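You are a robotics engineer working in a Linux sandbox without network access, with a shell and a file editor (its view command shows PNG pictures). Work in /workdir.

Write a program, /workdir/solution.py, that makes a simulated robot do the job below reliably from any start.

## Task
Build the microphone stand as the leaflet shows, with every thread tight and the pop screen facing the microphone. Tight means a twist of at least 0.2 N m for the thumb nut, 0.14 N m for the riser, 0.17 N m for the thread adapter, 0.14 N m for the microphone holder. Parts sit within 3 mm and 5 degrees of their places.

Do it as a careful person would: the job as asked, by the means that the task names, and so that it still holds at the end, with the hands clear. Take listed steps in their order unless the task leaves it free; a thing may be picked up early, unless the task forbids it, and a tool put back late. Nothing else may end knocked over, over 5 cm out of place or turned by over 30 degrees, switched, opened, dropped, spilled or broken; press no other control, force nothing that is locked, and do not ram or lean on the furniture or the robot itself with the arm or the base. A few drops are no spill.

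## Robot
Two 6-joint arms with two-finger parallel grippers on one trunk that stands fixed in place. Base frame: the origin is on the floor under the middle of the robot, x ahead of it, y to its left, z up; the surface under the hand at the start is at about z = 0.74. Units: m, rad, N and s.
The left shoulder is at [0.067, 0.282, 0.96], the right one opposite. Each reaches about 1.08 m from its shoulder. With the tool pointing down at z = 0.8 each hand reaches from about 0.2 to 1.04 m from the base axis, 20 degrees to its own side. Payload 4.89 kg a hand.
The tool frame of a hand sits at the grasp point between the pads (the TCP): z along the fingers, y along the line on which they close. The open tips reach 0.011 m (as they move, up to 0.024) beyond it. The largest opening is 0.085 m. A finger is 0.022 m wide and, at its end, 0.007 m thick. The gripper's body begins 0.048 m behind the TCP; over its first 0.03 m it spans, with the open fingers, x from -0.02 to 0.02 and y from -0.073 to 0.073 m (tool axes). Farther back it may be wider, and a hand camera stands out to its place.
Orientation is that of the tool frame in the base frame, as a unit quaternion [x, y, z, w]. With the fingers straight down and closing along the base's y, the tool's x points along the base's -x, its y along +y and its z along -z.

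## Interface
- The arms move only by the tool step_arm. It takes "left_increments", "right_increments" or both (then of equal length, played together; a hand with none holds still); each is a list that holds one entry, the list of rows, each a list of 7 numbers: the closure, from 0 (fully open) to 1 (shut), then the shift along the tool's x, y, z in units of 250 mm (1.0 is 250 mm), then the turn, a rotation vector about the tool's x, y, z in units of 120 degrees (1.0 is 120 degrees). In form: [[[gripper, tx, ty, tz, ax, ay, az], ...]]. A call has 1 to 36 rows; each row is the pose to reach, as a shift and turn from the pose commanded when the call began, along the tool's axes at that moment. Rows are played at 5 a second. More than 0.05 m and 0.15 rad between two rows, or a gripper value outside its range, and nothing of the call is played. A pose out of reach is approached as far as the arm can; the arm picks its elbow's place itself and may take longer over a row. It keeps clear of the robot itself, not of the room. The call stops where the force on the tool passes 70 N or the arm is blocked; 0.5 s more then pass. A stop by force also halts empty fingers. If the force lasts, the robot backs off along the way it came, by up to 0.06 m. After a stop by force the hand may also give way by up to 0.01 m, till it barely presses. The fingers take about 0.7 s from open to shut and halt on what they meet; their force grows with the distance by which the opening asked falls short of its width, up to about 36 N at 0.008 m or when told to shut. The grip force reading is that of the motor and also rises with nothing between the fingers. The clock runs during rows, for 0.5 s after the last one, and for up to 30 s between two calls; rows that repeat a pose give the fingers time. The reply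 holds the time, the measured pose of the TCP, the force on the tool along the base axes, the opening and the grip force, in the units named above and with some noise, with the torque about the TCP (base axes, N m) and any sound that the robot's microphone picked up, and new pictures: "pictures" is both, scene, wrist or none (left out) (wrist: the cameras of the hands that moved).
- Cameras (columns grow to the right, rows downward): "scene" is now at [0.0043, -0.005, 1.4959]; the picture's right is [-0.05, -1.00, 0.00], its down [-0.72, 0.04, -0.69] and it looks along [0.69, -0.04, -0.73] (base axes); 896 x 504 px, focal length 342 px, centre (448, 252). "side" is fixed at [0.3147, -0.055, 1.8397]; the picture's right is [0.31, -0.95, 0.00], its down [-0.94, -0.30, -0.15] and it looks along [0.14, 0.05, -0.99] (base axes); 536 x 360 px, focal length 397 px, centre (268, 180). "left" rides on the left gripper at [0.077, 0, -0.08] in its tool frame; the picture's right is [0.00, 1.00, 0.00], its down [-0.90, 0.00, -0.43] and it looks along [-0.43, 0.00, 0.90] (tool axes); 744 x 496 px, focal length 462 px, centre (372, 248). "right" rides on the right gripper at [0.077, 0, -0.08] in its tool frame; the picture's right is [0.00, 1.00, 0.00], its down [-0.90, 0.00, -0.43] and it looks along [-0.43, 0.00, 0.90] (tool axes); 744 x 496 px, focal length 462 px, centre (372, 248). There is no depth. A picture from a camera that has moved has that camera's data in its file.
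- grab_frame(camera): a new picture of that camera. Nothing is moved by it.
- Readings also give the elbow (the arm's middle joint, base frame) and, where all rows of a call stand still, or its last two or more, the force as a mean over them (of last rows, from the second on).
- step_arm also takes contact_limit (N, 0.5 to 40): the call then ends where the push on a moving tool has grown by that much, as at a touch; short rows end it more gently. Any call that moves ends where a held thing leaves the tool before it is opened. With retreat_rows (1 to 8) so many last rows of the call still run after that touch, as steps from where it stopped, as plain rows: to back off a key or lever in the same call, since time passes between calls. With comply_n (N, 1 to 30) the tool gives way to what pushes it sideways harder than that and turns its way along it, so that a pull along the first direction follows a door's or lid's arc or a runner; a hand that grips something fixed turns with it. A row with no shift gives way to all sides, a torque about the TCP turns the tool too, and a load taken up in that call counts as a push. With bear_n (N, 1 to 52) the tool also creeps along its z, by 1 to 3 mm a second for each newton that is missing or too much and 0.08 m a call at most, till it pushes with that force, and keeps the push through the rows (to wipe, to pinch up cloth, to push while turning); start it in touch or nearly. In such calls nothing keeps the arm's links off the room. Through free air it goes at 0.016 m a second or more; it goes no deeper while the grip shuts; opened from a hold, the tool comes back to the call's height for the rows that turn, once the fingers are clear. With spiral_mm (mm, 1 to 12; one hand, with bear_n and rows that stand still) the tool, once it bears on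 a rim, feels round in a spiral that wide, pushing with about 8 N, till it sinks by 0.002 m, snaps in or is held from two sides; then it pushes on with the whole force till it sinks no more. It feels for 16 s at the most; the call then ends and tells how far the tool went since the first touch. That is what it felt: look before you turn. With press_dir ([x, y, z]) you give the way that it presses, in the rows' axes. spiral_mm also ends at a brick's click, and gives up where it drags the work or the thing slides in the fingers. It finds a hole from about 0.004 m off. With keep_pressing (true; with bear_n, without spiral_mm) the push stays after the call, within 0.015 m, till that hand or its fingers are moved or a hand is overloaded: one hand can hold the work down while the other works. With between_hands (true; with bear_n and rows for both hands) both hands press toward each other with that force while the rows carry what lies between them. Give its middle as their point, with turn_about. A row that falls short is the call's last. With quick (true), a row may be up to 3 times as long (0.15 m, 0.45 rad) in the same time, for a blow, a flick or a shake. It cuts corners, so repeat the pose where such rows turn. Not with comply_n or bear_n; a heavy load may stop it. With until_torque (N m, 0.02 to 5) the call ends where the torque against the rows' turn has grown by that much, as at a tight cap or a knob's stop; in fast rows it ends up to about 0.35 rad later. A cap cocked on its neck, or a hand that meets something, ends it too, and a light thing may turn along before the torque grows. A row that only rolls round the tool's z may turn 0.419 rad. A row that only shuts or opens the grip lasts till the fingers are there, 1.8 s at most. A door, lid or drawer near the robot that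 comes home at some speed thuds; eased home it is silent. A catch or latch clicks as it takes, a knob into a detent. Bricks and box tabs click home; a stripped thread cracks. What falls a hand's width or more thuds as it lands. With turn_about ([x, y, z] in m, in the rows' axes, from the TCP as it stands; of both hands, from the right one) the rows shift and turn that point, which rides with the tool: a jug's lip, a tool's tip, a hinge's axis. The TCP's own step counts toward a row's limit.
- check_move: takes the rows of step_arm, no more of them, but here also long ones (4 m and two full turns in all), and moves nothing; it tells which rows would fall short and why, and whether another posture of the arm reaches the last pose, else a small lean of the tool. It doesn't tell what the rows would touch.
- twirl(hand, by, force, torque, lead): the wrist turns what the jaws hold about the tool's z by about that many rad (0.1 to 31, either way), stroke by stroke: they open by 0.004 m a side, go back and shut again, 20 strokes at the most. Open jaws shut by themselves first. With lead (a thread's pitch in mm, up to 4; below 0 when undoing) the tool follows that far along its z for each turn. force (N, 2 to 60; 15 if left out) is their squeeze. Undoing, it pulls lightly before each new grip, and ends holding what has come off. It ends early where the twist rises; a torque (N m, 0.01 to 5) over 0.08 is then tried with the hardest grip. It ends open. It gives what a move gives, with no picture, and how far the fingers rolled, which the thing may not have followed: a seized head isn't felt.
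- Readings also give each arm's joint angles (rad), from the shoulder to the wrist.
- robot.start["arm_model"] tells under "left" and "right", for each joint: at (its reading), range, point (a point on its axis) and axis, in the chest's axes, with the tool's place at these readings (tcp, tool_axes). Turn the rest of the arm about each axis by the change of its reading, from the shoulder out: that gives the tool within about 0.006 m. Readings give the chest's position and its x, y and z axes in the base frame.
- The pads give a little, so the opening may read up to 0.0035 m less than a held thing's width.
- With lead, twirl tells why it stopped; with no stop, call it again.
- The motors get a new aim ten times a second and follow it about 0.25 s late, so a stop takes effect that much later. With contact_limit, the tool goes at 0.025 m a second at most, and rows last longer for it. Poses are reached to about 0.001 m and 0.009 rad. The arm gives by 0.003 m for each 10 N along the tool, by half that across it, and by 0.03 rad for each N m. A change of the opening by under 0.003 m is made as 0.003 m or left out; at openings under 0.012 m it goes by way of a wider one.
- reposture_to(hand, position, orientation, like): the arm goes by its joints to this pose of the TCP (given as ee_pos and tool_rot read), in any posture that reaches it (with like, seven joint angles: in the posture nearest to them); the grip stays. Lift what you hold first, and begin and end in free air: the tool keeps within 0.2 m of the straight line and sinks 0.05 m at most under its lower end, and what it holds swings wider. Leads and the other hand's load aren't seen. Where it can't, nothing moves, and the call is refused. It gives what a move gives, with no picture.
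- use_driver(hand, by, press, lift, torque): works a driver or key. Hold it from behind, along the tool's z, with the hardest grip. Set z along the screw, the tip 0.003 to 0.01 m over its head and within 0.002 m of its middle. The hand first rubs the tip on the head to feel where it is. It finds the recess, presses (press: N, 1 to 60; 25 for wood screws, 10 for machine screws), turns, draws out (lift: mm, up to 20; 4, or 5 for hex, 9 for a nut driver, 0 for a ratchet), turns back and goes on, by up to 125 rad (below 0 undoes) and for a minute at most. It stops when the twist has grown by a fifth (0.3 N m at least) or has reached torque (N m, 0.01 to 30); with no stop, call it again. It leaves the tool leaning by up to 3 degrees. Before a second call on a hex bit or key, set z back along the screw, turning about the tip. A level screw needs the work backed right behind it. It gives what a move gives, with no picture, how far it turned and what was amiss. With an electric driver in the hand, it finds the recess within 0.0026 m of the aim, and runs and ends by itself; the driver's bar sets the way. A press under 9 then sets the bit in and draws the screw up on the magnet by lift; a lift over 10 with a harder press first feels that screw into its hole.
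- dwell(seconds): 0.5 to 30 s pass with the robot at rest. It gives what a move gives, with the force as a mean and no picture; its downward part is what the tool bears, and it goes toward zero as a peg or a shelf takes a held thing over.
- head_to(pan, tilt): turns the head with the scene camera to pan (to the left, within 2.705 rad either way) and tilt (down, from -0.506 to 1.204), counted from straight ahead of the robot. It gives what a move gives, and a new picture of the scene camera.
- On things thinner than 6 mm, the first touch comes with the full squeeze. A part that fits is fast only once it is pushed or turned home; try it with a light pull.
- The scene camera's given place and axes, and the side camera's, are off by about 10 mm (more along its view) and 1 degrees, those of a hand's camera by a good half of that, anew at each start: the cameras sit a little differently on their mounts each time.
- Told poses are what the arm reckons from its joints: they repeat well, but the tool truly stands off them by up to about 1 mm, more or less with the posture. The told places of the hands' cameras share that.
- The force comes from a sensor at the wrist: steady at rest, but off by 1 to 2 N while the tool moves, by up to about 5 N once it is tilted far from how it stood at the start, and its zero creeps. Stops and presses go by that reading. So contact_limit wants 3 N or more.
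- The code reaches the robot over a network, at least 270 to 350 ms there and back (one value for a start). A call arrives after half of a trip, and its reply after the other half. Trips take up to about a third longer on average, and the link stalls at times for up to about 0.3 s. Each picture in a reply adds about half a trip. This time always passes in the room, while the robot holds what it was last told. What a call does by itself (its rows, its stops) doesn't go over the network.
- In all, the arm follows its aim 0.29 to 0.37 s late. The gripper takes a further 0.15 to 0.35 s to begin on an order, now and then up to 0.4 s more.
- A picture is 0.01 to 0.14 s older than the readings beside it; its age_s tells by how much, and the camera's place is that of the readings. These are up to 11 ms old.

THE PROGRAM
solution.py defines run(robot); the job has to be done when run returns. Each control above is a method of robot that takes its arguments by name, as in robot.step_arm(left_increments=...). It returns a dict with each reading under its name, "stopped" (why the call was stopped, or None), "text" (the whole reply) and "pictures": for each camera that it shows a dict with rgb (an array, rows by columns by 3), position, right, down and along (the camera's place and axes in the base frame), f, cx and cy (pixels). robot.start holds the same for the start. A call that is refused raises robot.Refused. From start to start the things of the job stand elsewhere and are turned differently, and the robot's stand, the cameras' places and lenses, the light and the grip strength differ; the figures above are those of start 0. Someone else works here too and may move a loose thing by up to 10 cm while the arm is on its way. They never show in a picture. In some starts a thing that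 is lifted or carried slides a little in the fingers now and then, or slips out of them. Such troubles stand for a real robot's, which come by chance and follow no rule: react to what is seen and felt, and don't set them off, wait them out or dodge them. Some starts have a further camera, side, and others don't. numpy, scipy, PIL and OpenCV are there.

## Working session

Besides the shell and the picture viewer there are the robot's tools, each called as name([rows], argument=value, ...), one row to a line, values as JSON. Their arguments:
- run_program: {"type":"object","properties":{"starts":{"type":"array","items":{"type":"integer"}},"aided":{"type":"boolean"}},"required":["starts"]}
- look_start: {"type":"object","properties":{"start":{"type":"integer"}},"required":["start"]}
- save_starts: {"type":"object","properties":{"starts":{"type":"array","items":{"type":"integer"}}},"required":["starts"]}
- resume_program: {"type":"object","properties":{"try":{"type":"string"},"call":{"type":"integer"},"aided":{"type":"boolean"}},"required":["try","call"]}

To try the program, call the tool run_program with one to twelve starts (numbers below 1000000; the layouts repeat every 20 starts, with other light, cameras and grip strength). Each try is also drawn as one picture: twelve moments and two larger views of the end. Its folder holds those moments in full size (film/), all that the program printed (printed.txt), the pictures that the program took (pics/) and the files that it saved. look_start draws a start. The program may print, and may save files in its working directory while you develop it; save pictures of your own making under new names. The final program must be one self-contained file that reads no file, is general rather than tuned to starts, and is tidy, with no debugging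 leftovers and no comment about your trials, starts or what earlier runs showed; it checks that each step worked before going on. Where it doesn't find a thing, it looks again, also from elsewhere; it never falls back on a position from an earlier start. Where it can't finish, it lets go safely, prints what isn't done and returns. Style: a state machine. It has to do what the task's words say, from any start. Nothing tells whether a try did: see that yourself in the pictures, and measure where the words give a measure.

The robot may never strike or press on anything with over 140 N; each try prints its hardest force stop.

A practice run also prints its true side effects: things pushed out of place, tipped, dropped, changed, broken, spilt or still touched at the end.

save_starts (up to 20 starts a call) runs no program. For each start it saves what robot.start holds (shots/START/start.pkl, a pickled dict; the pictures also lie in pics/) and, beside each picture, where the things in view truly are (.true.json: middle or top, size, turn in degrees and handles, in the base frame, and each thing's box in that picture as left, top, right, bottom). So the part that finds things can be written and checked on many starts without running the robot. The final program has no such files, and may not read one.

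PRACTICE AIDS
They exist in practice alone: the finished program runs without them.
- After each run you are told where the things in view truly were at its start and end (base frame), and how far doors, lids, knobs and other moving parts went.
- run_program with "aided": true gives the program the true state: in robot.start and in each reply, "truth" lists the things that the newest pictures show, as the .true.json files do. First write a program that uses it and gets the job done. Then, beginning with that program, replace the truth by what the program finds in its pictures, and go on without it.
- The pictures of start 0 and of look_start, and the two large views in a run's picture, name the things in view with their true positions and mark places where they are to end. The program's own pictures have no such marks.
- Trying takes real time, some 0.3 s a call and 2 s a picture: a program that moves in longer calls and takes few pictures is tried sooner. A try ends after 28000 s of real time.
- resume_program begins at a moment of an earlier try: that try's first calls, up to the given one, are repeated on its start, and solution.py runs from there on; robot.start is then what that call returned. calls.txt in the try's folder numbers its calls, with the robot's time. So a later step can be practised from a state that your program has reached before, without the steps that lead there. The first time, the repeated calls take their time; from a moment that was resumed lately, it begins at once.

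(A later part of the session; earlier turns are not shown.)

```bash
cd /workdir && cat src/f_plans.py
```

```text
# ------------------------------------------------------------------------------------------------
# The scene, and the planning of grips and ways in it
# ------------------------------------------------------------------------------------------------

MOST_LEAN = 62 * DEG
SEATED = 2.5 * MM
LYING_COST = 4  # of setting a part down on its side, which takes one more grip
DRAG_STANDOFF = 0.03


@dataclass
class Scene:
    """What is known to be on the bench."""

    bench: Bench
    base: Thing
    fixtures: dict
    loose: list = field(default_factory=list)
    done: int = 0  # how many of the steps are done
    failed: list = field(default_factory=list)  # poses of the hand at which a grip has failed
    column: Pose = field(default_factory=Pose)  # how the plate, with all that it carries, sits off the base's middle

    def seated(self, step):
        frame = self.base.pose if step.seat[:2].any() else self.base.pose @ self.column
        return Thing(step.kind, frame @ Pose(step.seat * MM))

    def in_block(self, quarters):
        """The pose of the pop screen in the block on its tray."""
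        return self.fixtures["collar tray"].pose @ Pose(BLOCK * MM, turn(UP * quarters * np.pi / 2))

    @property
    def stand(self):
        return [self.base] + [self.seated(step) for step in STEPS[:self.done]]

    @property
    def things(self):
        return self.stand + list(self.fixtures.values()) + self.loose

    @property
    def needed(self):
        return Counter(step.kind for step in STEPS[self.done:])

    @property
    def missing(self):
        return self.needed - Counter(thing.kind for thing in self.loose)

    def failures_at(self, tool):
        return sum(np.trace(np.abs(tool.R.T @ pose.R)) > 2.7 and norm(tool.p - pose.p) < 0.02 for pose in self.failed)

    def floor(self, points):
        """The height of the bench, a tray or the base under each point."""
        height = BASE_HEIGHT * (norm(points[..., :2] - self.base.pose.p[:2]) < 76 * MM)
        for tray in (self.fixtures[kind] for kind in TRAYS):
            local = np.abs(tray.pose.to_local(points)[..., :2])
            height = np.maximum(height, TRAY_HEIGHT * (local < tray.shape.solids[0].loops[0].max(0)).all(-1))
        return self.bench.height + height

    def sight_base(self, views, others=(), search=False):
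        """Fits the base to the views, near its last place or after a search; returns whether they show it."""
        start = Pose([*self.base.pose.p[:2], self.bench.height], self.base.pose.R)
        base = find_base(views, start.p, (0.15, 0.15), STEPS[:self.done]) if search else Thing("base", start)
        if base is None:
            return False
        for shift, yaw in [(0.01, 0.1)] * (2 * search) + [(0.002, 0.01)]:
            hiding = [Thing(step.kind, base.pose @ Pose(step.seat * MM)) for step in STEPS[:self.done]] + list(others)
            fit_pose(views, base, hiding, (10, 6, 4, 3, 2, 2), (shift, shift, 0.0007, *LEVEL, yaw))
        base.match = agreement(views, base, hiding)[0]
        if base.match < 0.45:
            return False
        self.base = base
        for plate in (thing for thing in hiding if thing.kind == "plate" and thing not in others):
            fit_pose(views, plate, hiding, (4, 3, 2, 2), (0.0004, 0.0004, 1e-4, *LEVEL, 0.01))
            self.column = Pose(base.pose.to_local(plate.pose.p) * [1, 1, 0])
        return True

    def sight_block(self, view, load):
        """Corrects the place of the pop screen's tray by a close view of its block."""
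        tray = self.fixtures["collar tray"]
        block = fit_pose([view], Thing("block", tray.pose), [load], slack=(0.001, 0.001, 1e-4, *LEVEL, 0.003))
        tray.pose = block.pose

    def sight_loose(self, view, thing):
        """Fits a loose part to a close view; returns whether that shows it."""
        others = self.things
        height, tilt = (1e-4, LEVEL[0]) if thing.standing else (0.001, 0.06)
        fit_pose([view], thing, others, (10, 7, 5, 3, 2, 2), (0.003, 0.003, height, tilt, tilt, 0.05))
        return agreement([view], thing, others)[0] > 0.45 * thing.match and tone_share(view, thing, others) > 0.3

    def sight_seated(self, views, step):
        """A step's part on or above its seat as the views show it, or None where they don't show it."""
        fits, others, seat = [], self.things, self.seated(step).pose
        for rise in np.arange(0, step.entry + 3, 3) * MM:
            thing = Thing(step.kind, seat.shifted(UP * rise))
            if step.kind == "pop screen":
                thing = fit_socketed(views, thing.pose, others)
            else:
                fit_pose(views, thing, others, (5, 3, 2, 2), (0.0003, 0.0003, 0.002, 0.003, 0.003, 0.01))
            match, offset = agreement(views, thing, others)[0], thing.pose.p - seat.p
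            if match > 0.3 and tone_share(views[-1], thing, others) > 0.4 and norm(offset[:2]) < 4 * MM:
                fits.append((match + 0.12 * (abs(offset[2]) < SEATED), thing))
        return max(fits, key=lambda fit: fit[0])[1] if fits else None

    def take_in(self, views, centre):
        """Brings the scene up to date with views of the region around the centre."""
        if agreement(views, self.base, self.things)[1] > 250 and not self.sight_base(views, self.loose):
            self.sight_base(views, search=True)
        for kind in TRAYS:
            tray = self.fixtures[kind]
            if norm(tray.pose.p - centre) < 0.12:
                self.fixtures[kind] = find_tray(views, kind, tray.pose.p, (0.12, 0.12)) or tray
        unseen, found, things = [], [], self.things
        for thing in self.loose:
            match, expected = agreement(views, thing, things)
            if expected < 25 or np.abs(thing.middle - centre)[:2].max() > SURVEY_RANGE - 0.02:
                unseen.append(thing)
            elif match > 0.75 * thing.match:
                found.append(thing)
        self.loose = found + unseen
        if self.missing["pop screen"]:
            fits = [fit_socketed(views, self.in_block(quarters), self.things) for quarters in (0, 1)]
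            pop = max(fits, key=lambda thing: thing.match)
            if pop.match < 0.45:
                pop = find_pop_screen(views, self.bench, self.things, centre)
            if pop:
                found.append(pop)
                self.loose.append(pop)
        found += find_parts(views, self.needed, self.bench, self.things, centre)
        self.keep_best(found, unseen)
        if self.missing and any(thing not in self.loose for thing in found):
            self.keep_best(found + find_parts(views, self.missing, self.bench, self.things, centre), unseen)

    def keep_best(self, found, unseen):
        """Keeps as many loose parts of each kind as are still needed; the rest were taken for the wrong kind."""
        ranked = sorted(found + unseen, key=lambda thing: 0.1 * (thing in unseen) - thing.match)
        self.loose = [thing for kind, count in self.needed.items()
                      for thing in [each for each in ranked if each.kind == kind][:count]]


def fit_socketed(views, pose, others):
    """The pop screen in a socket at about this pose, leaning as far as the socket's play allows."""
    fits = []
    for x, y in product((0, -1.5, 1.5), repeat=2):
        thing = Thing("pop screen", pose @ Pose(R=turn(np.array([x, y, 0]) * DEG)))
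        fit_pose(views, thing, others, (8, 5, 3, 2, 2), (0.001, 0.001, 0.001, 0.01, 0.01, 0.05))
        match, expected = agreement(views, thing, others)
        thing.match = match * (expected > 60)
        fits.append(thing)
    return max(fits, key=lambda thing: thing.match)


def slide_room(load, gap):
    """How far a load may have slid along the fingers without falling out."""
    return np.clip(tip_reach(gap) - load.skin[:, 2].min(), 6 * MM, 22 * MM)


def sight_load(view, load):
    """The part in the hand, in the tool frame, as the view shows it: it may have slid or tipped between the pads."""
    def fitted(offset, across, along, tip=0.05):
        thing = Thing(load.kind, view.tool @ load.pose.shifted(np.array(offset) * MM))
        slack = across * MM, MM, along * MM, 0.2 * tip, tip, 0.03
        fit_pose([view], thing, (), (8, 5, 3, 3, 2, 2), slack, view.tool.R)
        return Thing(load.kind, view.tool.inverse() @ thing.pose, agreement([view], thing)[0])

    def shift(fit):
        """How far the point between the pads has moved, in millimetres."""
        return fit.pose.to_world(load.pose.to_local(pinch)) / MM - pinch / MM

    def belief(fit):
        """One view hardly tells a slide along the fingers from one across them; the former is likelier."""
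        x, _, z = np.abs(shift(fit))
        return fit.match - 0.15 * np.clip(x - (1.5 if slim else 0.5), 0, 0.5) - (0.06 if slim else 0.02) * (z > 0.6)

    pinch, fits, slim = UP * 0.015, [], load.kind == "pop screen"
    slides = np.arange(-3, slide_room(load, view.gap) / MM, 3)
    anywhere = [*product((-3, 0, 3), [0], (0, 3, 7)), *np.outer(slides, view.tool.R[2] * [-1, 0, -1])]
    for offsets, across, along in (([(0, 0, 0)], 2, 0.3), (np.outer(slides, UP), 0.2, 3), (anywhere, 2, 2)):
        fits += [(fitted(offset, across, along), across, along) for offset in offsets]
        best, across, along = max(fits, key=lambda fit: belief(fit[0]))
        if best.match > 0.5 and not slim and abs(shift(best)[0]) < 0.65:
            break
    if angle_between(best.pose.z, load.pose.z) * load.shape.reach < 1.5 * MM:
        best = fitted((best.middle - load.middle) / MM, across, along, LEVEL[0])
    return best if best.match > 0.3 else load


class Space:
    """The room that the scene, the wall beside the bench and the other arm leave to an arm."""

    PLENTY = 12 * MM
    MARGINS = np.array([1.5] * 4 + [2.5] * 4 + [4, 4, 6, 6]) * MM  # for each of the hand's boxes
    LINK_MARGIN = 12 * MM

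    def __init__(self, scene, arm, without=()):
        self.scene, self.linkage = scene, arm.linkage
        points = np.concatenate([thing.skin for thing in scene.things if thing not in without])
        flush = [scene.floor(points + way * 4 * MM) > points[:, 2] - MM for way in (EX, -EX, EY, -EY)]
        self.things = points[~np.all(flush, 0)]
        self.points = np.concatenate([self.things, arm.keep_out])
        high = self.points[self.points[:, 2] > scene.bench.height + 0.04]
        self.high = high[np.unique(np.round(high / (10 * MM)), axis=0, return_index=True)[1]]
        self.movable = [thing for thing in scene.loose if thing not in without and thing.kind != "pop screen"]
        self.wall = scene.bench.high[1] + 12 * MM

    @cached_property
    def plan_view(self):
        return KDTree(self.things[:, :2])

    def clearance(self, points):
        """How far each of the points is from the nearest thing, as seen from above."""
        return self.plan_view.query(points[:, :2])[0]

    def room(self, tool, gap, load=None):
        """By how much the arm clears everything beyond its margins, at most PLENTY; negative where it doesn't."""
        links = self.linkage.links(tool)
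        if links is None:
            return -np.inf
        ends = np.array([[min(a[2], b[2]) - radius, max(a[1], b[1]) + radius] for a, b, radius in links])
        if ends[:, 0].min() < self.scene.bench.height + 0.035:
            return -np.inf
        room = min(self.box_room(tool, gripper_boxes(gap), self.MARGINS), self.wall - ends[:, 1].max())
        if load is not None:
            skin = load.shape.skin
            room = min(room, self.box_room(tool @ load.pose, np.array([[skin.min(0), skin.max(0)]]), 0.0))
        if room > -np.inf:
            high = self.high[self.high[:, 2] > ends[:, 0].min() - self.LINK_MARGIN - self.PLENTY]
            room = min(room, min(segment_distance(a, b, high) - radius for a, b, radius in links) - self.LINK_MARGIN)
        return room

    def box_room(self, frame, boxes, margins):
        corners = frame.to_world(box_corners(boxes))
        if ((corners[..., 2] - self.scene.floor(corners)).min(1) < margins - MM).any():
            return -np.inf
        local = frame.to_local(self.points)
        near = ((local > boxes.min((0, 1)) - 2 * self.PLENTY) & (local < boxes.max((0, 1)) + 2 * self.PLENTY)).all(1)
        return min((box_distances(boxes, local[near]) - margins).min(), self.wall - corners[..., 1].max(), self.PLENTY)

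    def least_room(self, poses, gap, load=None, too_little=-MM):
        least = self.PLENTY
        for pose in poses:
            least = min(least, self.room(pose, gap, load))
            if least < too_little:
                break
        return least

    def shaft(self, tool, gap, lift=0.045):
        """The room for going straight up from a pose, which the arm must be able to do by the lift at least."""
        if abs(self.linkage.roll(tool)) > ROLL_LIMIT:
            return -np.inf
        return self.least_room((tool.shifted(UP * rise) if rise <= lift else self.linkage.raised(tool, tool.p[2] + rise)
                                for rise in (0, 0.008, 0.02, 0.032, 0.045, 0.075, 0.11, 0.16)), gap)

    def way(self, waypoints):
        """Poses at short steps along the straight ways between the waypoints."""
        for start, goal in zip(waypoints, waypoints[1:]):
            shift, rotation = self.linkage.distance(start, goal)
            yield from self.linkage.between(start, goal, np.linspace(0, 1, 3 + int(shift / 0.02 + rotation / 0.15)))

    def route(self, start, goal, gap, load=None):
        """Waypoints up, across and down, as low as is safe even if a loose part nearby has been moved."""
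        load = load and Thing(load.kind, load.pose.shifted(UP * slide_room(load, gap) / 2))
        line = np.linspace(start.p, goal.p, 12)[:, :2]
        tops = [thing.skin[:, 2].max() for thing in self.movable if norm(line - thing.middle[:2]).min() < 0.2]
        body = np.concatenate([box_corners(gripper_boxes(gap)).reshape(-1, 3)] + ([load.skin] if load else []))
        hang = max(-(body @ pose.R[2]).min() for pose in (start, goal))
        lowest = max(tops + [self.scene.bench.height + 0.04]) + 0.015 + hang
        heights = np.arange(lowest, max(lowest, 1.2) + 0.05, 0.025)
        detours = [np.zeros(3)] + [way * length for length in (0.1, 0.2) for way in (-EX, EX, EY, -EY)]
        best, best_room = None, -self.LINK_MARGIN / 2
        for height, detour in sorted(product(heights, detours), key=lambda each: each[0] + norm(each[1])):
            waypoints = [self.linkage.raised(pose, height) for pose in (start, goal)]
            if detour.any():
                half = self.linkage.between(*waypoints, [0.5])[0]
                position = np.r_[half.p[:2], max(height, half.p[2])] + detour
                waypoints.insert(1, self.linkage.tool(position, half.z, self.linkage.roll(half)))
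            room = self.least_room(self.way(waypoints), gap, load, best_room + MM)
            if room > best_room + MM:
                best, best_room = waypoints + [goal], room
            if best_room > self.PLENTY - 2 * MM:
< truncated lines 281-381 >
...ng), space.shaft(approach[-1], grip.opening, 0))
    return room


def cheapest_grip(space, thing, part, holds, finish):
    """The best of these holds, each with its cost, that is clear at the part and for which finish finds a way."""
    plays = ((9, 0), (6, 0.5)) if thing.standing else ((14, 0), (9, 0.4))
    grips = []
    for hold, cost in holds:
        tool = thing.pose @ hold.inverse()
        if lean_of(tool) < MOST_LEAN:
            cost += 0.5 * lean_of(tool) ** 2 + 0.03 * abs(space.linkage.roll(tool)) + 2 * abs(tool.R[2, 1])
            cost += space.scene.failures_at(tool)
            grips += [Grip(thing, part, hold, (part.width + play) * MM, cost + extra) for play, extra in plays]
    best, least, dead_ends = None, np.inf, Counter()
    for grip in sorted(grips, key=lambda each: each.cost):
        if grip.cost > least - 0.15:
            break
        attitude = tuple(np.round(grip.hold.R if part.symmetry == 2 else grip.hold.z[::2], 2).ravel())
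        grip.cost += crowding(pick_room(space, grip)) if dead_ends[attitude] < 3 else np.inf
        if grip.cost < least:
            extra, grip.place = finish(grip)
            dead_ends[attitude] += extra == np.inf
            grip.cost += extra
            if grip.cost < least:
                best, least = grip, grip.cost
    return best


def plan_mount(space, step, part, hold, roll=0.0):
    """The cost and the pose at which a part so held is best put on its seat."""
    seat = space.scene.seated(step).pose
    gap, outward = (part.width + 9) * MM, unit(seat.p - space.scene.base.pose.p) * [1, 1, 0]
    goals = [seat @ Pose(R=turn(UP * 2 * np.pi * k / part.symmetry)) for k in range(part.symmetry)]
    tools = [goal @ hold.inverse() for goal in goals]
    if part.torque and space.least_room(tools, gap) < -0.7 * MM:
        return np.inf, None
    rolls = np.array([space.linkage.roll(tool) for tool in tools])
    costs = 0.05 * np.abs(rolls - roll) + [0.3 * (norm(outward) - tool.R[:, 0] @ outward) for tool in tools]
    costs[(rolls > ROLL_LIMIT - FIRST_TURN) & bool(part.torque)] = np.inf
    costs[(np.abs(rolls) > ROLL_LIMIT - TWIST) & part.flat] = np.inf
    best = np.inf, None
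    for k in np.argsort(costs):
        if costs[k] < best[0]:
            room = space.shaft(tools[k], gap) if lean_of(tools[k]) < MOST_LEAN else -np.inf
            if part.flat and room > -MM:
                tip = tools[k].shifted(UP * (step.entry * MM - TWIST_DEPTH))
                room = min(room, space.least_room([tip.turned(turn(UP * way * TWIST), seat.p) for way in (-1, 1)], gap))
            if part in POP_FROM_THE_SIDE and room > -MM:
                back = tools[k].shifted(-tools[k].z * standoff(Thing(step.kind, hold), gap))
                room = min(room, space.least_room(space.way([tools[k], back]), gap), space.shaft(back, gap, 0))
            best = min(best, (costs[k] + 0.3 * crowding(room), goals[k]), key=lambda each: each[0])
    return best


def free_spots(space, thing):
    """Level places, well away from everything, where a part may be set down; the nearest come first."""
    scene = space.scene
    centre = scene.fixtures["collar tray"].pose.p if thing.kind == "pop screen" else thing.middle
    spots = grid(centre, 0.45, 0.45, 0.02).reshape(-1, 3)
    spots = spots[scene.bench.holds(spots, 0.06) & (norm((spots - scene.base.pose.p)[:, :2]) > 0.15)]
    spots[:, 2] = scene.floor(spots)
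    clearance = space.clearance(spots) - min(thing.shape.reach, 0.045)
    remoteness = norm(spots - centre) + np.maximum(norm(spots - space.linkage.shoulder) - 0.7, 0)
    found, apart = [], max(0.05, 0.8 * thing.shape.reach)
    for k in np.argsort(remoteness - 2 * np.minimum(clearance, 0.06)):
        if len(found) < 24 and clearance[k] > 0.02 and all(norm(spots[k] - spot) > apart for spot in found):
            if space.shaft(Pose(spots[k] + UP * 0.03, TOOL_DOWN), 0.04) > 5 * MM:
                found.append(spots[k])
    return found


def resting_ways(scene, grip):
    """The ways, best first, in which a part so held can meet a level floor, and what each costs."""
    kind, part, closing = grip.thing.kind, grip.part, grip.hold.R[1]
    tilts = [] if kind == "pop screen" and norm(grip.thing.pose.p - scene.in_block(0).p) < 5 * MM else [(0, 0)]
    if part.flat:
        tilts += [(side * tilt, 0.02 * tilt) for tilt in (15, 30, 45) for side in (1, -1)]
    if part.reversible:
        tilts = [(tilt + flip, cost) for tilt, cost in tilts for flip in (0, 180)]
    if kind != "plate" and not part.flat and (kind != "pop screen" or abs(closing[1]) < 0.3):
        tilts += [(90, LYING_COST), (-90, LYING_COST)]
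    if kind != "pop screen" and not part.reversible and grip.thing.pose.tilt > 150 * DEG:
        tilts += [(180, 3 * LYING_COST)]
    ways = [(turn(closing * tilt * DEG), cost) for tilt, cost in tilts]
    boxes = [box_corners(gripper_boxes((part.width + play) * MM)) for play in (0, 14)]
    for rotation, cost in ways if abs(closing[2]) < 0.5 else [(TOOL_DOWN @ grip.hold.R, LYING_COST)]:
        waist = rotation[:, 2] * np.mean(part.band) * MM
        resting = Pose([*-waist[:2], -(SHAPES[kind].skin @ rotation[2]).min()], rotation)
        tool = resting @ grip.hold.inverse()
        fall = max((Space.MARGINS - MM - tool.to_world(boxes)[..., 2].min((0, 2))).max(), 0)
        may_fall = 2.5 * MM if part.reversible and lean_of(tool) < 15 * DEG else 0
        if lean_of(tool) < MOST_LEAN and fall <= may_fall:
            yield resting.shifted(UP * fall), cost + 0.5 * lean_of(tool) ** 2 + 2 * (fall > 0)


@lru_cache(2000)
def room_to_stand_up(space, spot, yaw):
    """Whether the hand, its camera uppermost, can come at a part lying along this heading from over its top end."""
    axis, across = level(yaw), level(yaw + np.pi / 2)
    for lean, back in product((45 * DEG, 58 * DEG), (0.015, 0.09)):
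        pointing = -UP * np.cos(lean) - axis * np.sin(lean)
        tool = Pose(spot + UP * 0.02 - pointing * back, np.c_[np.cross(across, pointing), across, pointing])
        if abs(space.linkage.roll(tool)) > ROLL_LIMIT - 0.3 or space.shaft(tool, 0.04) < 5 * MM:
            return False
    return True


def plan_place(space, grip, spots):
    """The cost and the pose at which a part so held is best set down: upright, or else on its side."""
    scene, skin, gap = space.scene, grip.thing.shape.skin, (grip.part.width + 14) * MM
    for resting, cost in resting_ways(scene, grip):
        upright = abs(resting.z[2]) > 0.5
        in_block = upright and grip.thing.kind == "pop screen"
        for spot in [None] if in_block else spots:
            if in_block:
                goals = [scene.in_block(quarters) for quarters in range(4)]
            else:
                goals = [Pose(spot, turn(UP * (yaw - heading(resting.z)))) @ resting
                         for yaw in np.arange(0, 360, 15) * DEG if upright or room_to_stand_up(space, tuple(spot), yaw)]
                goals = [goal for goal in goals if scene.bench.holds(goal.to_world(skin), 0.03).all()
                         and space.clearance(goal.to_world(skin[::7])).min() > 8 * MM]
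            for goal in sorted(goals, key=lambda goal: abs(space.linkage.roll(goal @ grip.hold.inverse()))):
                tool = goal @ grip.hold.inverse()
                if all(space.shaft(tool.shifted(-tool.z * back), gap) > 4 * MM for back in (0, grip.standoff)):
                    return cost, goal
    return np.inf, None


def plan_direct(space, thing, step):
    """A grip from which the part can be mounted at once, or None."""
    def finish(grip):
        return plan_mount(space, step, grip.part, grip.hold)[0], None

    part, grip = PARTS[thing.kind], None
    if thing.standing or (not part.torque and thing.pose.tilt < (50 if thing.kind == "pop screen" else 15) * DEG):
        grip = cheapest_grip(space, thing, part, holds_from_above(thing), finish)
    for part in POP_FROM_THE_SIDE * (thing.kind == "pop screen"):
        grip = grip or cheapest_grip(space, thing, part, leaning_holds(thing, part), finish)
    return grip


def plan_shift(space, thing):
    """A grip with which the part can be set down at a free place, or None."""
    def finish(grip):
        cost, place = plan_place(space, grip, spots)
        return cost - next(resting_ways(space.scene, grip))[1], place

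    def cheapest(part, holds):
        holds = [(hold, cost + way[1]) for hold, cost in holds if lean_of(thing.pose @ hold.inverse()) < MOST_LEAN
                 for way in islice(resting_ways(space.scene, Grip(thing, part, hold, 0.0)), 1)]
        return cheapest_grip(space, thing, part, holds, finish)

    part, spots = PARTS[thing.kind], free_spots(space, thing)
    if thing.kind == "pop screen":
        return next(filter(None, (cheapest(part, leaning_holds(thing, part)) for part in POP_FROM_THE_SIDE)), None)
    grip = cheapest(part, holds_from_above(thing) + (leaning_holds(thing, part) if thing.shape.round else []))
    if grip is None and part.length and abs(thing.pose.z[2]) < 0.3:
        by_ends = replace(part, width=part.length)
        grip = cheapest(by_ends, end_holds(by_ends))
    return grip


def way_out(space, thing):
    """A function that tells how far a part is from open ground after a level shift; a squeeze counts as a long way."""
    step, half, heights = 2 * MM, 0.1, thing.skin[:, 2]
    places = grid(thing.middle, half, half, step)
    above = space.things[space.things[:, 2] > heights.min() + 2 * MM]
    room, play = [KDTree(points[:, :2]).query(places[..., :2])[0] - norm((thing.skin - thing.middle)[:, :2]).max()
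                  for points in (above, above[above[:, 2] < max(heights.max() + MM, above[:, 2].min() + MM)])]
    toll = step * (1 + np.maximum(-play, 0) / MM + np.clip(1 - room / 0.012, 0, 2))
    way = np.where((room > 0.02) & space.scene.bench.holds(places, 0.05), 0.0, 1.0)
    for reach in [np.ones((3, 3), np.uint8), cv2.getStructuringElement(cv2.MORPH_CROSS, (3, 3))] * len(way):
        way = np.minimum(way, cv2.erode(way, reach) + toll)
    return lambda shift: way[tuple(np.round(shift[:2] / step).astype(int) + len(way) // 2)]


def open_ways(space, thing):
    """Level shifts by which a part can slide toward open ground, each with the way that it gains."""
    def overlap(shift):
        return sum(other.shape.inside(other.pose.to_local(skin + shift)).sum() for other in near)

    scene, skin, way_left, found = space.scene, thing.skin + UP * MM, way_out(space, thing), []
    near = [other for other in scene.things if other is not thing and norm(other.middle - thing.middle) < 0.35]
    most = overlap(0) + 1
    for way in map(level, np.arange(0, 360, 15) * DEG):
        shifts = takewhile(lambda shift: overlap(shift) <= most and scene.bench.holds(thing.middle + shift, 0.05),
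                           np.outer(np.arange(4 * MM, 0.04 + thing.shape.reach / 2, 4 * MM), way))
        for shift in list(shifts)[:0:-2]:
            falls = scene.floor(thing.middle + shift + way * 4 * MM) != scene.floor(thing.middle)
            found.append((shift, (way_left(0 * shift) - way_left(shift)) / (4 if falls else 1)))
    return [(shift, gain) for shift, gain in found if gain > 2 * MM]


def presses(space, thing):
    """Clear poses of the shut hand with its tips on top of a part; each with the point of touch and its cost."""
    tips, ways = box_corners(gripper_boxes(0)[:4]).reshape(-1, 3), [level(angle * DEG) for angle in range(0, 360, 45)]
    offsets = [np.zeros(3)] + [way * share * thing.shape.reach for way in ways for share in (0.35, 0.7)]
    pointings = [-UP] + [way * np.sin(lean * DEG) - UP * np.cos(lean * DEG) for way in ways for lean in (15, 30, 45)]
    for offset in offsets:
        under = thing.skin[norm((thing.skin - thing.middle - offset)[:, :2]) < 7 * MM]
        for pointing, roll in product(pointings, np.arange(-2.4, 2.5, 0.4)) if len(under) > 5 else ():
            point = np.r_[(thing.middle + offset)[:2], under[:, 2].max()]
            axes = space.linkage.tool(point, pointing, roll).R
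            heights = tips @ axes[2]
            tool = Pose(point - axes @ tips[heights < heights.min() + MM].mean(0), axes)
            if can_press(space, tool):
                yield tool, point, 0.1 * norm(offset) / MM + lean_of(tool) + 3 * space.scene.failures_at(tool)


def can_press(space, tool):
    backs = [tool.shifted(-tool.z * back) for back in (0, 0.015, DRAG_STANDOFF)]
    return space.least_room(backs, 0) > -MM and space.shaft(backs[-1], 0, 0) > -MM


def plan_drag(space, thing):
    """A way to draw a part that can't be gripped out of its corner, or None."""
    floor, ways = space.scene.floor, open_ways(space, thing)
    drags = [Drag(thing, tool, shift, cost - 60 * gain) for tool, point, cost in (presses(space, thing) if ways else ())
             for shift, gain in ways if floor(point + shift) == floor(thing.middle)]
    for drag in sorted(drags, key=lambda each: each.cost)[:12000]:
        poses = [drag.tool.shifted(drag.shift * share) for share in (1, 0.5, 0.75, 0.25)]
        if space.least_room(poses, 0) > -MM and can_press(space, poses[0]):
            return drag
    return None


def plan_step(scene, arms, step):
    """The arm and the grip or drag with which to go on: on a part for this step, or else on what is in its way."""
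    def best_of(things, planner, *ignored):
        found = []
        for rank in (0, 1):
            for thing in things:
                arm = sorted(arms, key=lambda arm: -arm.linkage.side * thing.middle[1])[rank]
                grip = planner(Space(scene, arm, [thing, *ignored]), thing)
                found += [(arm, grip)] if grip else []
            if any(grip.cost < LYING_COST for _, grip in found):
                break
        return min(found, key=lambda plan: plan[1].cost, default=None)

    def direct(space, thing):
        return plan_direct(space, thing, step)

    def gap(thing, places):
        return min(norm((thing.middle - place)[:2]) for place in places)

    def on_base(things):
        return [thing for thing in things if gap(thing, [scene.base.pose.p]) < 0.085]

    def plans():
        yield best_of(on_base(parts), direct) or best_of(on_base(parts), plan_shift)
        yield best_of(parts, direct) or best_of(on_base(others), plan_shift) or best_of(parts, plan_shift)
        yield from (best_of([thing], plan_shift) for thing in others if best_of(parts, plan_shift, thing))
        yield best_of(parts, plan_drag)
        yield from (best_of([thing], plan_shift) for thing in others)

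    parts = [thing for thing in scene.loose if thing.kind == step.kind]
    parts = [thing for thing in parts if gap(thing, [scene.seated(step).pose.p]) < 5 * MM] or parts
    places = [thing.middle for thing in parts]
    others = [thing for thing in scene.loose if thing not in parts and (gap(thing, places) < 0.12 or on_base([thing]))]
    others.sort(key=lambda thing: (thing.kind == "pop screen", gap(thing, places)))
    return next(filter(None, plans()), None)
```

```bash
cd /workdir && sed -n 276,385p src/f_plans.py
```

```text
                waypoints.insert(1, self.linkage.tool(position, half.z, self.linkage.roll(half)))
            room = self.least_room(self.way(waypoints), gap, load, best_room + MM)
            if room > best_room + MM:
                best, best_room = waypoints + [goal], room
            if best_room > self.PLENTY - 2 * MM:
                break
        if best is None:
            raise Trouble("there is no clear way for the arm")
        return best


@dataclass
class Grip:
    """A way to take a part, and where to set it down if it isn't mounted from this grip."""

    thing: Thing
    part: Part
    hold: Pose  # the part in the tool frame
    opening: float
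    cost: float = 0.0
    place: Pose = None

    @property
    def tool(self):
        return self.thing.pose @ self.hold.inverse()

    @property
    def standoff(self):
        return standoff(Thing(self.thing.kind, self.hold), self.opening)


@dataclass
class Drag:
    """A pose of the shut hand on top of a part, and the shift by which it draws the part into the open."""

    thing: Thing
    tool: Pose
    shift: np.ndarray
    cost: float


def standoff(load, opening):
    """How far back along the fingers their tips are well clear of a part between them."""
    return tip_reach(opening) - load.skin[:, 2].min() + 0.02


def crowding(room):
    """The cost of working with this little room."""
    return np.inf if room < -0.7 * MM else 1.5 * (1 - min(room, 5 * MM) / (5 * MM)) ** 2


def hold_of(part, azimuth, lean, height, depth):
    """A part in the tool frame, the finger tips reaching depth beyond the point of its axis at this height."""
    axes = turn(UP * azimuth) @ TOOL_DOWN @ turn(EY * lean)
    return Pose(UP * height * MM + axes[:, 2] * (depth * MM - tip_reach(part.width * MM)), axes).inverse()


def holds_from_above(thing):
    """Holds along a part's axis, or leaning a little, that take enough of its side; each with its cost."""
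    part = PARTS[thing.kind]
    azimuths = (0, np.pi) if thing.kind == "pop screen" else np.arange(0, 360, 10) * DEG
    highest = part.band[1] - (2.6 if thing.standing else 4.5)
    return [(hold_of(part, azimuth, lean, tip + 6.5 * abs(lean), 0), 0.4 * rank + 5 * abs(lean))
            for rank, tip in enumerate(part.tips) for azimuth in azimuths for lean in np.arange(-14, 15, 7) * DEG
            if tip + 6.5 * abs(lean) < highest]


def leaning_holds(thing, part):
    """Holds across a part's axis at all leans, with the fingers closing about level; long contact costs least."""
    low, high = part.band
    line = np.outer(np.arange(low, high, 0.5) * MM, UP)
    level_in_part = heading(np.cross(thing.pose.R[2], UP)) - np.pi / 2
    on_end = abs(thing.pose.z[2]) > np.cos(20 * DEG)
    azimuths = np.arange(0, 360, 20) if on_end else np.add.outer((0, 180), (0, -12, 12)).ravel()
    depths, found = (9, 4, 2, 0, -2) if part in POP_FROM_THE_SIDE else (12, 9, 6.5, 4), []
    for lean, height, depth in product(np.r_[-170:181:10], np.linspace(low - 3, high + 3, 6), depths):
        x, _, z = (hold_of(part, 0, lean * DEG, height, depth).to_world(line) / MM).T
        back = tip_reach(part.width * MM) / MM - z
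        contact = 0.5 * ((np.abs(x) < 10) & (back > 0.8) & (back < 36) & (back > np.abs(x) - 7.5)).sum()
        if contact >= min(4.5, 0.8 * (high - low)) and back.max() > 4:
            cost = 1.2 - 0.08 * min(contact, 15) + 0.4 * max(7 - back.max(), 0)
            found += [(hold_of(part, level_in_part + azimuth * DEG, lean * DEG, height, depth), cost)
                      for azimuth in azimuths]
    return found


def end_holds(part):
    """Holds between a part's end faces, at all turns about its axis; each with its cost."""
    half, tip = part.width * MM / 2, tip_reach(part.width * MM)
    return [(Pose([x * MM, side * half, tip - depth * MM], turn(EY * spin) @ turn(EX * side * np.pi / 2)),
             0.1 * (abs(x) - depth))
            for side, spin, x, depth in product((1, -1), np.arange(0, 360, 10) * DEG, (0, -4, 4), (7, 4))]


def lean_of(pose):
    return angle_between(pose.z, -UP)


def pick_room(space, grip):
    tool, width = grip.tool, grip.part.width * MM
    if box_distances(gripper_boxes(grip.opening), grip.hold.to_world(grip.thing.shape.skin)).min() < MM:
        return -np.inf
    room = space.shaft(tool, width, 0.032)
    if room > -MM:
        approach = [tool.shifted(-tool.z * back) for back in np.linspace(0, grip.standoff, 5)]
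        room = min(room, space.least_room(approach, grip.opening), space.shaft(approach[-1], grip.opening, 0))
    return room


def cheapest_grip(space, thing, part, holds, finish):
```

```bash
cd /workdir && sed -n 1,260p src/g_job.py
```

```text
# ------------------------------------------------------------------------------------------------
# The job
# ------------------------------------------------------------------------------------------------

WORK_AREA = np.array([0.62, 0.0, 0.74])
OVERVIEWS = np.array([(0.40, 0.28, 1.2), (0.56, 0.15, 1.2)])
FREE_HEIGHT = 1.1  # of the hand, clear of all that is on the bench
SURVEY_ROLLS = [(2.4, 1.2, -0.35), (1.8, 0.45, -1.1)]
MOST_TRIES = 14  # grips and troubles for one step
HEAVIEST = 4.0  # N; a part that seems to weigh more is taking its tray along


class State(Enum):
    SET_UP = auto()
    CHOOSE = auto()
    SEARCH = auto()
    DRAG = auto()
    PICK = auto()
    SET_DOWN = auto()
    MOUNT = auto()
    TIGHTEN = auto()
    PRESS = auto()
    STEADY = auto()
    VERIFY = auto()
    RECOVER = auto()
    FINISH = auto()
    END = auto()


class Job:
    """The state machine. Each state's method returns the next state, or raises Trouble."""

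    def __init__(self, robot):
        self.arms = [Arm(robot, name) for name in ("left", "right")]
        for arm, other in zip(self.arms, self.arms[::-1]):
            arm.keep_out = other.linkage.hull(other.park)
        self.arm = self.arms[0]  # the one at work; the other is parked
        self.scene = None
        self.grip = None
        self.leads = []  # places to look at before the next grip
        self.searched = 0  # places looked at in search of this step's part
        self.surveys = 0
        self.tries = 0
        self.carries = 0  # troubles with the part that is in the hand
        self.rise = None  # how far above its seat this step's part is, once it is let go there
        self.turned = 0.0  # how far it has been screwed on
        self.tight = False  # whether its thread has taken the torque
        self.touch_ups = 0  # how often it has been checked on its seat

    def run(self):
        state = State.SET_UP
        while state is not State.END:
            try:
                state = getattr(self, state.name.lower())()
            except Trouble as trouble:
                print(f"{state.name.lower()}: {trouble}")
                self.tries += 1
                state = State.RECOVER if self.tries < MOST_TRIES else State.FINISH

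    @property
    def step(self):
        return STEPS[self.scene.done]

    # Ways of moving and looking

    def use(self, arm):
        if arm is not self.arm:
            self.go(self.arm.park, picture=False)
            self.arm = arm

    def go(self, goal, opening=None, picture=True):
        """Takes the working hand to a pose by a clear way, setting its fingers before it comes down."""
        arm = self.arm
        way = Space(self.scene, arm).route(arm.aim, goal, arm.gap, arm.load)
        if opening is not None and abs(opening - arm.opening) > 2 * MM:
            arm.travel(*way[:-1])
            arm.grip(opening)
            way = way[-1:]
        arm.travel(*way, picture=picture)

    def look_around(self, centre):
        """Views of a place from above, with the hand turned in different ways."""
        arm, views = self.arm, []
        space, homeward = Space(self.scene, arm), unit([0.5, 0.1 * arm.linkage.side, 0] - centre * [1, 1, 0])
        hang = arm.load.skin[:, 2].max() if arm.load else 0.0
        position = np.r_[centre[:2], self.scene.bench.height + 0.3 + max(hang - 0.05, 0)]
        self.surveys += 1
        for roll in SURVEY_ROLLS[self.surveys > 2 and self.surveys % 2]:
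            for pull in np.arange(0, 0.25, 0.04):
                tool = arm.linkage.tool(position + homeward * pull, -UP, -arm.linkage.side * roll)
                tool = tool.shifted(tool.R[:, 0] * 0.09)
                if space.room(tool, FULL_OPENING, arm.load) > 8 * MM:
                    self.go(tool, None if arm.load else FULL_OPENING)
                    views.append(arm.view())
                    break
        return views

    def search_places(self):
        """Where to look for a part that is missing, the likeliest places first."""
        scene = self.scene
        trays = [scene.fixtures[kind].pose.p for kind in TRAYS]
        if self.step.kind not in ("bush", "plate", "washer", "nut"):
            trays.reverse()
        xs, ys = [np.linspace(low + 0.15, high - 0.15, count)
                  for low, high, count in zip(scene.bench.low, scene.bench.high, (2, 4))]
        spread = [np.array([x, y, scene.bench.height]) for x, y in product(xs, ys)]
        return [trays[0], scene.base.pose.p, trays[1], trays[0]] + sorted(spread, key=lambda p: norm(p - trays[0]))

    def calibrate_arm(self, near):
        """Calibrates the working hand's camera on the base; returns the base and the highest view of it."""
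        arm, views, positions = self.arm, [], []
        side, twist = arm.linkage.side, (self.tries % 3) * 20 * DEG
        for height, yaw, back in ((0.32, 0, 0.03), (0.15, -100, 0.01), (0.13, 0, 0.01), (0.15, 100, 0.01)):
            yaw = side * yaw * DEG + twist
            arm.travel(Pose(near + UP * height - level(yaw) * back, turn(UP * yaw) @ TOOL_DOWN), picture=True)
            views.append(arm.view())
            positions.append(arm.reading("ee_pos"))
        arm.camera.find_mount(views, positions)
        base = calibrate(views, near)
        if base is None:
            raise Trouble(f"the {arm.name} camera can't be calibrated on the base")
        arm.travel(arm.linkage.raised(arm.aim, FREE_HEIGHT), arm.park)
        return base, views[0]

    # The states

    def set_up(self):
        """Looks over the bench, calibrates the cameras and finds what stays in place."""
        overviews = []
        for self.arm in self.arms:
            arm = self.arm
            arm.opening = FULL_OPENING
            for position in OVERVIEWS + np.array([0.03, -0.04, 0]) * (self.tries % 3):
                arm.travel(arm.linkage.raised(arm.aim, FREE_HEIGHT),
                           Pose(position * [1, arm.linkage.side, 1], TOOL_DOWN), picture=True)
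                overviews.append(arm.view())
            arm.camera.balance(overviews[-2].rgb)
            arm.travel(arm.park)
        base = find_base(overviews, WORK_AREA, (0.26, 0.26))
        if base is None:
            raise Trouble("the base isn't to be seen")
        high_views = list(overviews)
        for self.arm in self.arms:
            base, view = self.calibrate_arm(np.r_[base.pose.p[:2], WORK_AREA[2]])
            high_views.append(view)
        for view in high_views:
            view.mask_hand()
        centre = base.pose.p
        fixtures = {kind: find_tray(overviews, kind, centre + EY * 0.26 * side, (0.2, 0.15))
                    for kind, side in zip(TRAYS, (1, -1))}
        fixtures["leaflet"] = find_leaflet(high_views, centre + EX * 0.25, (0.2, 0.25))
        for kind, thing in fixtures.items():
            if thing is None:
                raise Trouble(f"the {kind} isn't to be seen")
        self.scene = Scene(find_bench(overviews, centre), base, fixtures)
        self.leads, self.tries = [fixtures[kind].pose.p for kind in reversed(TRAYS)], 0
        return State.CHOOSE

    def choose(self):
        """Decides whether to look or to grip next, and plans the grip."""
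        scene = self.scene
        if scene.done == len(STEPS) or self.tries >= MOST_TRIES:
            return State.FINISH
        if self.leads:
            return State.SEARCH
        absent = all(thing.kind != self.step.kind for thing in scene.loose)
        if absent or (scene.missing and scene.done == 0 and self.searched < 3):
            places = self.search_places()
            if self.searched >= len(places):
                print(f"no {self.step.kind} is to be seen")
                return State.FINISH
            self.leads.append(places[self.searched])
            self.searched += 1
            return State.SEARCH
        plan = plan_step(scene, self.arms, self.step)
        if plan is None:
            self.leads += [thing.middle for thing in scene.loose if thing.kind == self.step.kind][:1]
            raise Trouble(f"there is no clear way to grip a {self.step.kind}")
        self.use(plan[0])
        self.grip = plan[1]
        self.tries += 1
        return State.PICK if isinstance(self.grip, Grip) else State.DRAG

    def search(self):
        """Surveys the next place of interest."""
        centre = self.leads.pop(0)
        if abs(centre[1]) > 0.12:
            self.use(self.arms[int(centre[1] < 0)])
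        views = self.look_around(centre)
        if len(views) > 1:
            self.scene.take_in(views, centre)
        return State.CHOOSE

    def drag(self):
        """Bears on a part with the shut fingers and draws it to where it can be gripped."""
        arm, drag = self.arm, self.grip
        tool, back = drag.tool, -drag.tool.z * DRAG_STANDOFF
        self.scene.failed.append(tool)
        self.go(tool.shifted(back), 0.0, picture=False)
        if not arm.feel(tool.shifted(back / 5)):
            arm.feel(tool.shifted(-UP * 3 * MM), limit=4, pace=1.5 * MM)
        if abs(arm.pose.p[2] - tool.p[2]) < 4 * MM:
            arm.rub([arm.aim.shifted(drag.shift * share) for share in np.clip(np.linspace(-0.1, 1.1, 30), 0, 1)], 4.0)
            drag.thing.pose = drag.thing.pose.shifted(drag.shift)
        arm.feel(arm.aim.shifted(back), limit=15)
        self.leads.append(drag.thing.middle)
        return State.CHOOSE

    def pick(self):
        """Looks at the part from close by, grips it and lifts it; one that leans in a socket is righted first."""
        arm, grip, scene = self.arm, self.grip, self.scene
        thing, arm.part = grip.thing, grip.part
        self.go(grip.tool.shifted(-grip.tool.z * grip.standoff), grip.opening)
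        expected = thing.middle
        if not scene.sight_loose(arm.view(), thing):
            scene.loose.remove(thing)
            raise Trouble(f"the {thing.kind} isn't where it was seen")
        if norm(thing.middle - expected) > 3 * MM:
            return State.CHOOSE
        tool, bare = grip.tool, arm.reading("force")[2]
        hover = tool.shifted(-tool.z * grip.standoff)
        scene.failed.append(tool)
        if arm.feel(hover, tool) and (tool.p - arm.pose.p) @ tool.z > min(3, 0.3 * grip.part.band[1]) * MM:
            arm.feel(hover, limit=15)
            raise Trouble(f"the fingers met something on their way to the {thing.kind}")
        if thing.skin[:, 2].max() < scene.floor(thing.middle) + 7 * MM:
            arm.touch_down()
        arm.squeeze()
        if not arm.holds():
            arm.grip(grip.opening)
            arm.feel(hover, limit=15)
            raise Trouble(f"the fingers didn't close on the {thing.kind}")
        scene.loose.remove(thing)
        x, _, z = arm.pose.to_local(thing.pose.p)
        arm.load = Thing(thing.kind, Pose([x, grip.hold.p[1], z], grip.hold.R))
        self.carries = self.touch_ups = 0
        if thing.kind == "pop screen" and thing.pose.tilt < 5 * DEG:
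            arm.feel(arm.aim.turned(swing(thing.pose.z, UP), thing.pose.p), pace=2 * MM)
        gripped = arm.aim
        halted = arm.feel(gripped.shifted(UP * 0.03), limit=15, pace=5 * MM)
        weight = bare - arm.reading("force")[2]
        if halted or weight > HEAVIEST:
            arm.feel(gripped, limit=5 + float(np.clip(weight, 0, 20)))
            self.let_go(grip.opening - grip.part.width * MM)
            arm.feel(hover, limit=15)
            raise Trouble(f"the {thing.kind} is stuck")
        scene.failed.pop()
        return State.MOUNT if grip.place is None else State.SET_DOWN

    def let_go(self, play, fall=False):
        """Opens the fingers and notes where the part should be, so that the arms keep clear of it till it is seen."""
        arm, scene = self.arm, self.scene
        thing = Thing(arm.load.kind, arm.aim @ arm.load.pose, 0.9)
        arm.release(play)
        if thing.kind == self.step.kind and norm((thing.pose.p - scene.seated(self.step).pose.p)[:2]) < 5 * MM:
            self.rise = 0.0
            return
        drop = (thing.skin[:, 2] - scene.floor(thing.skin)).min()
```

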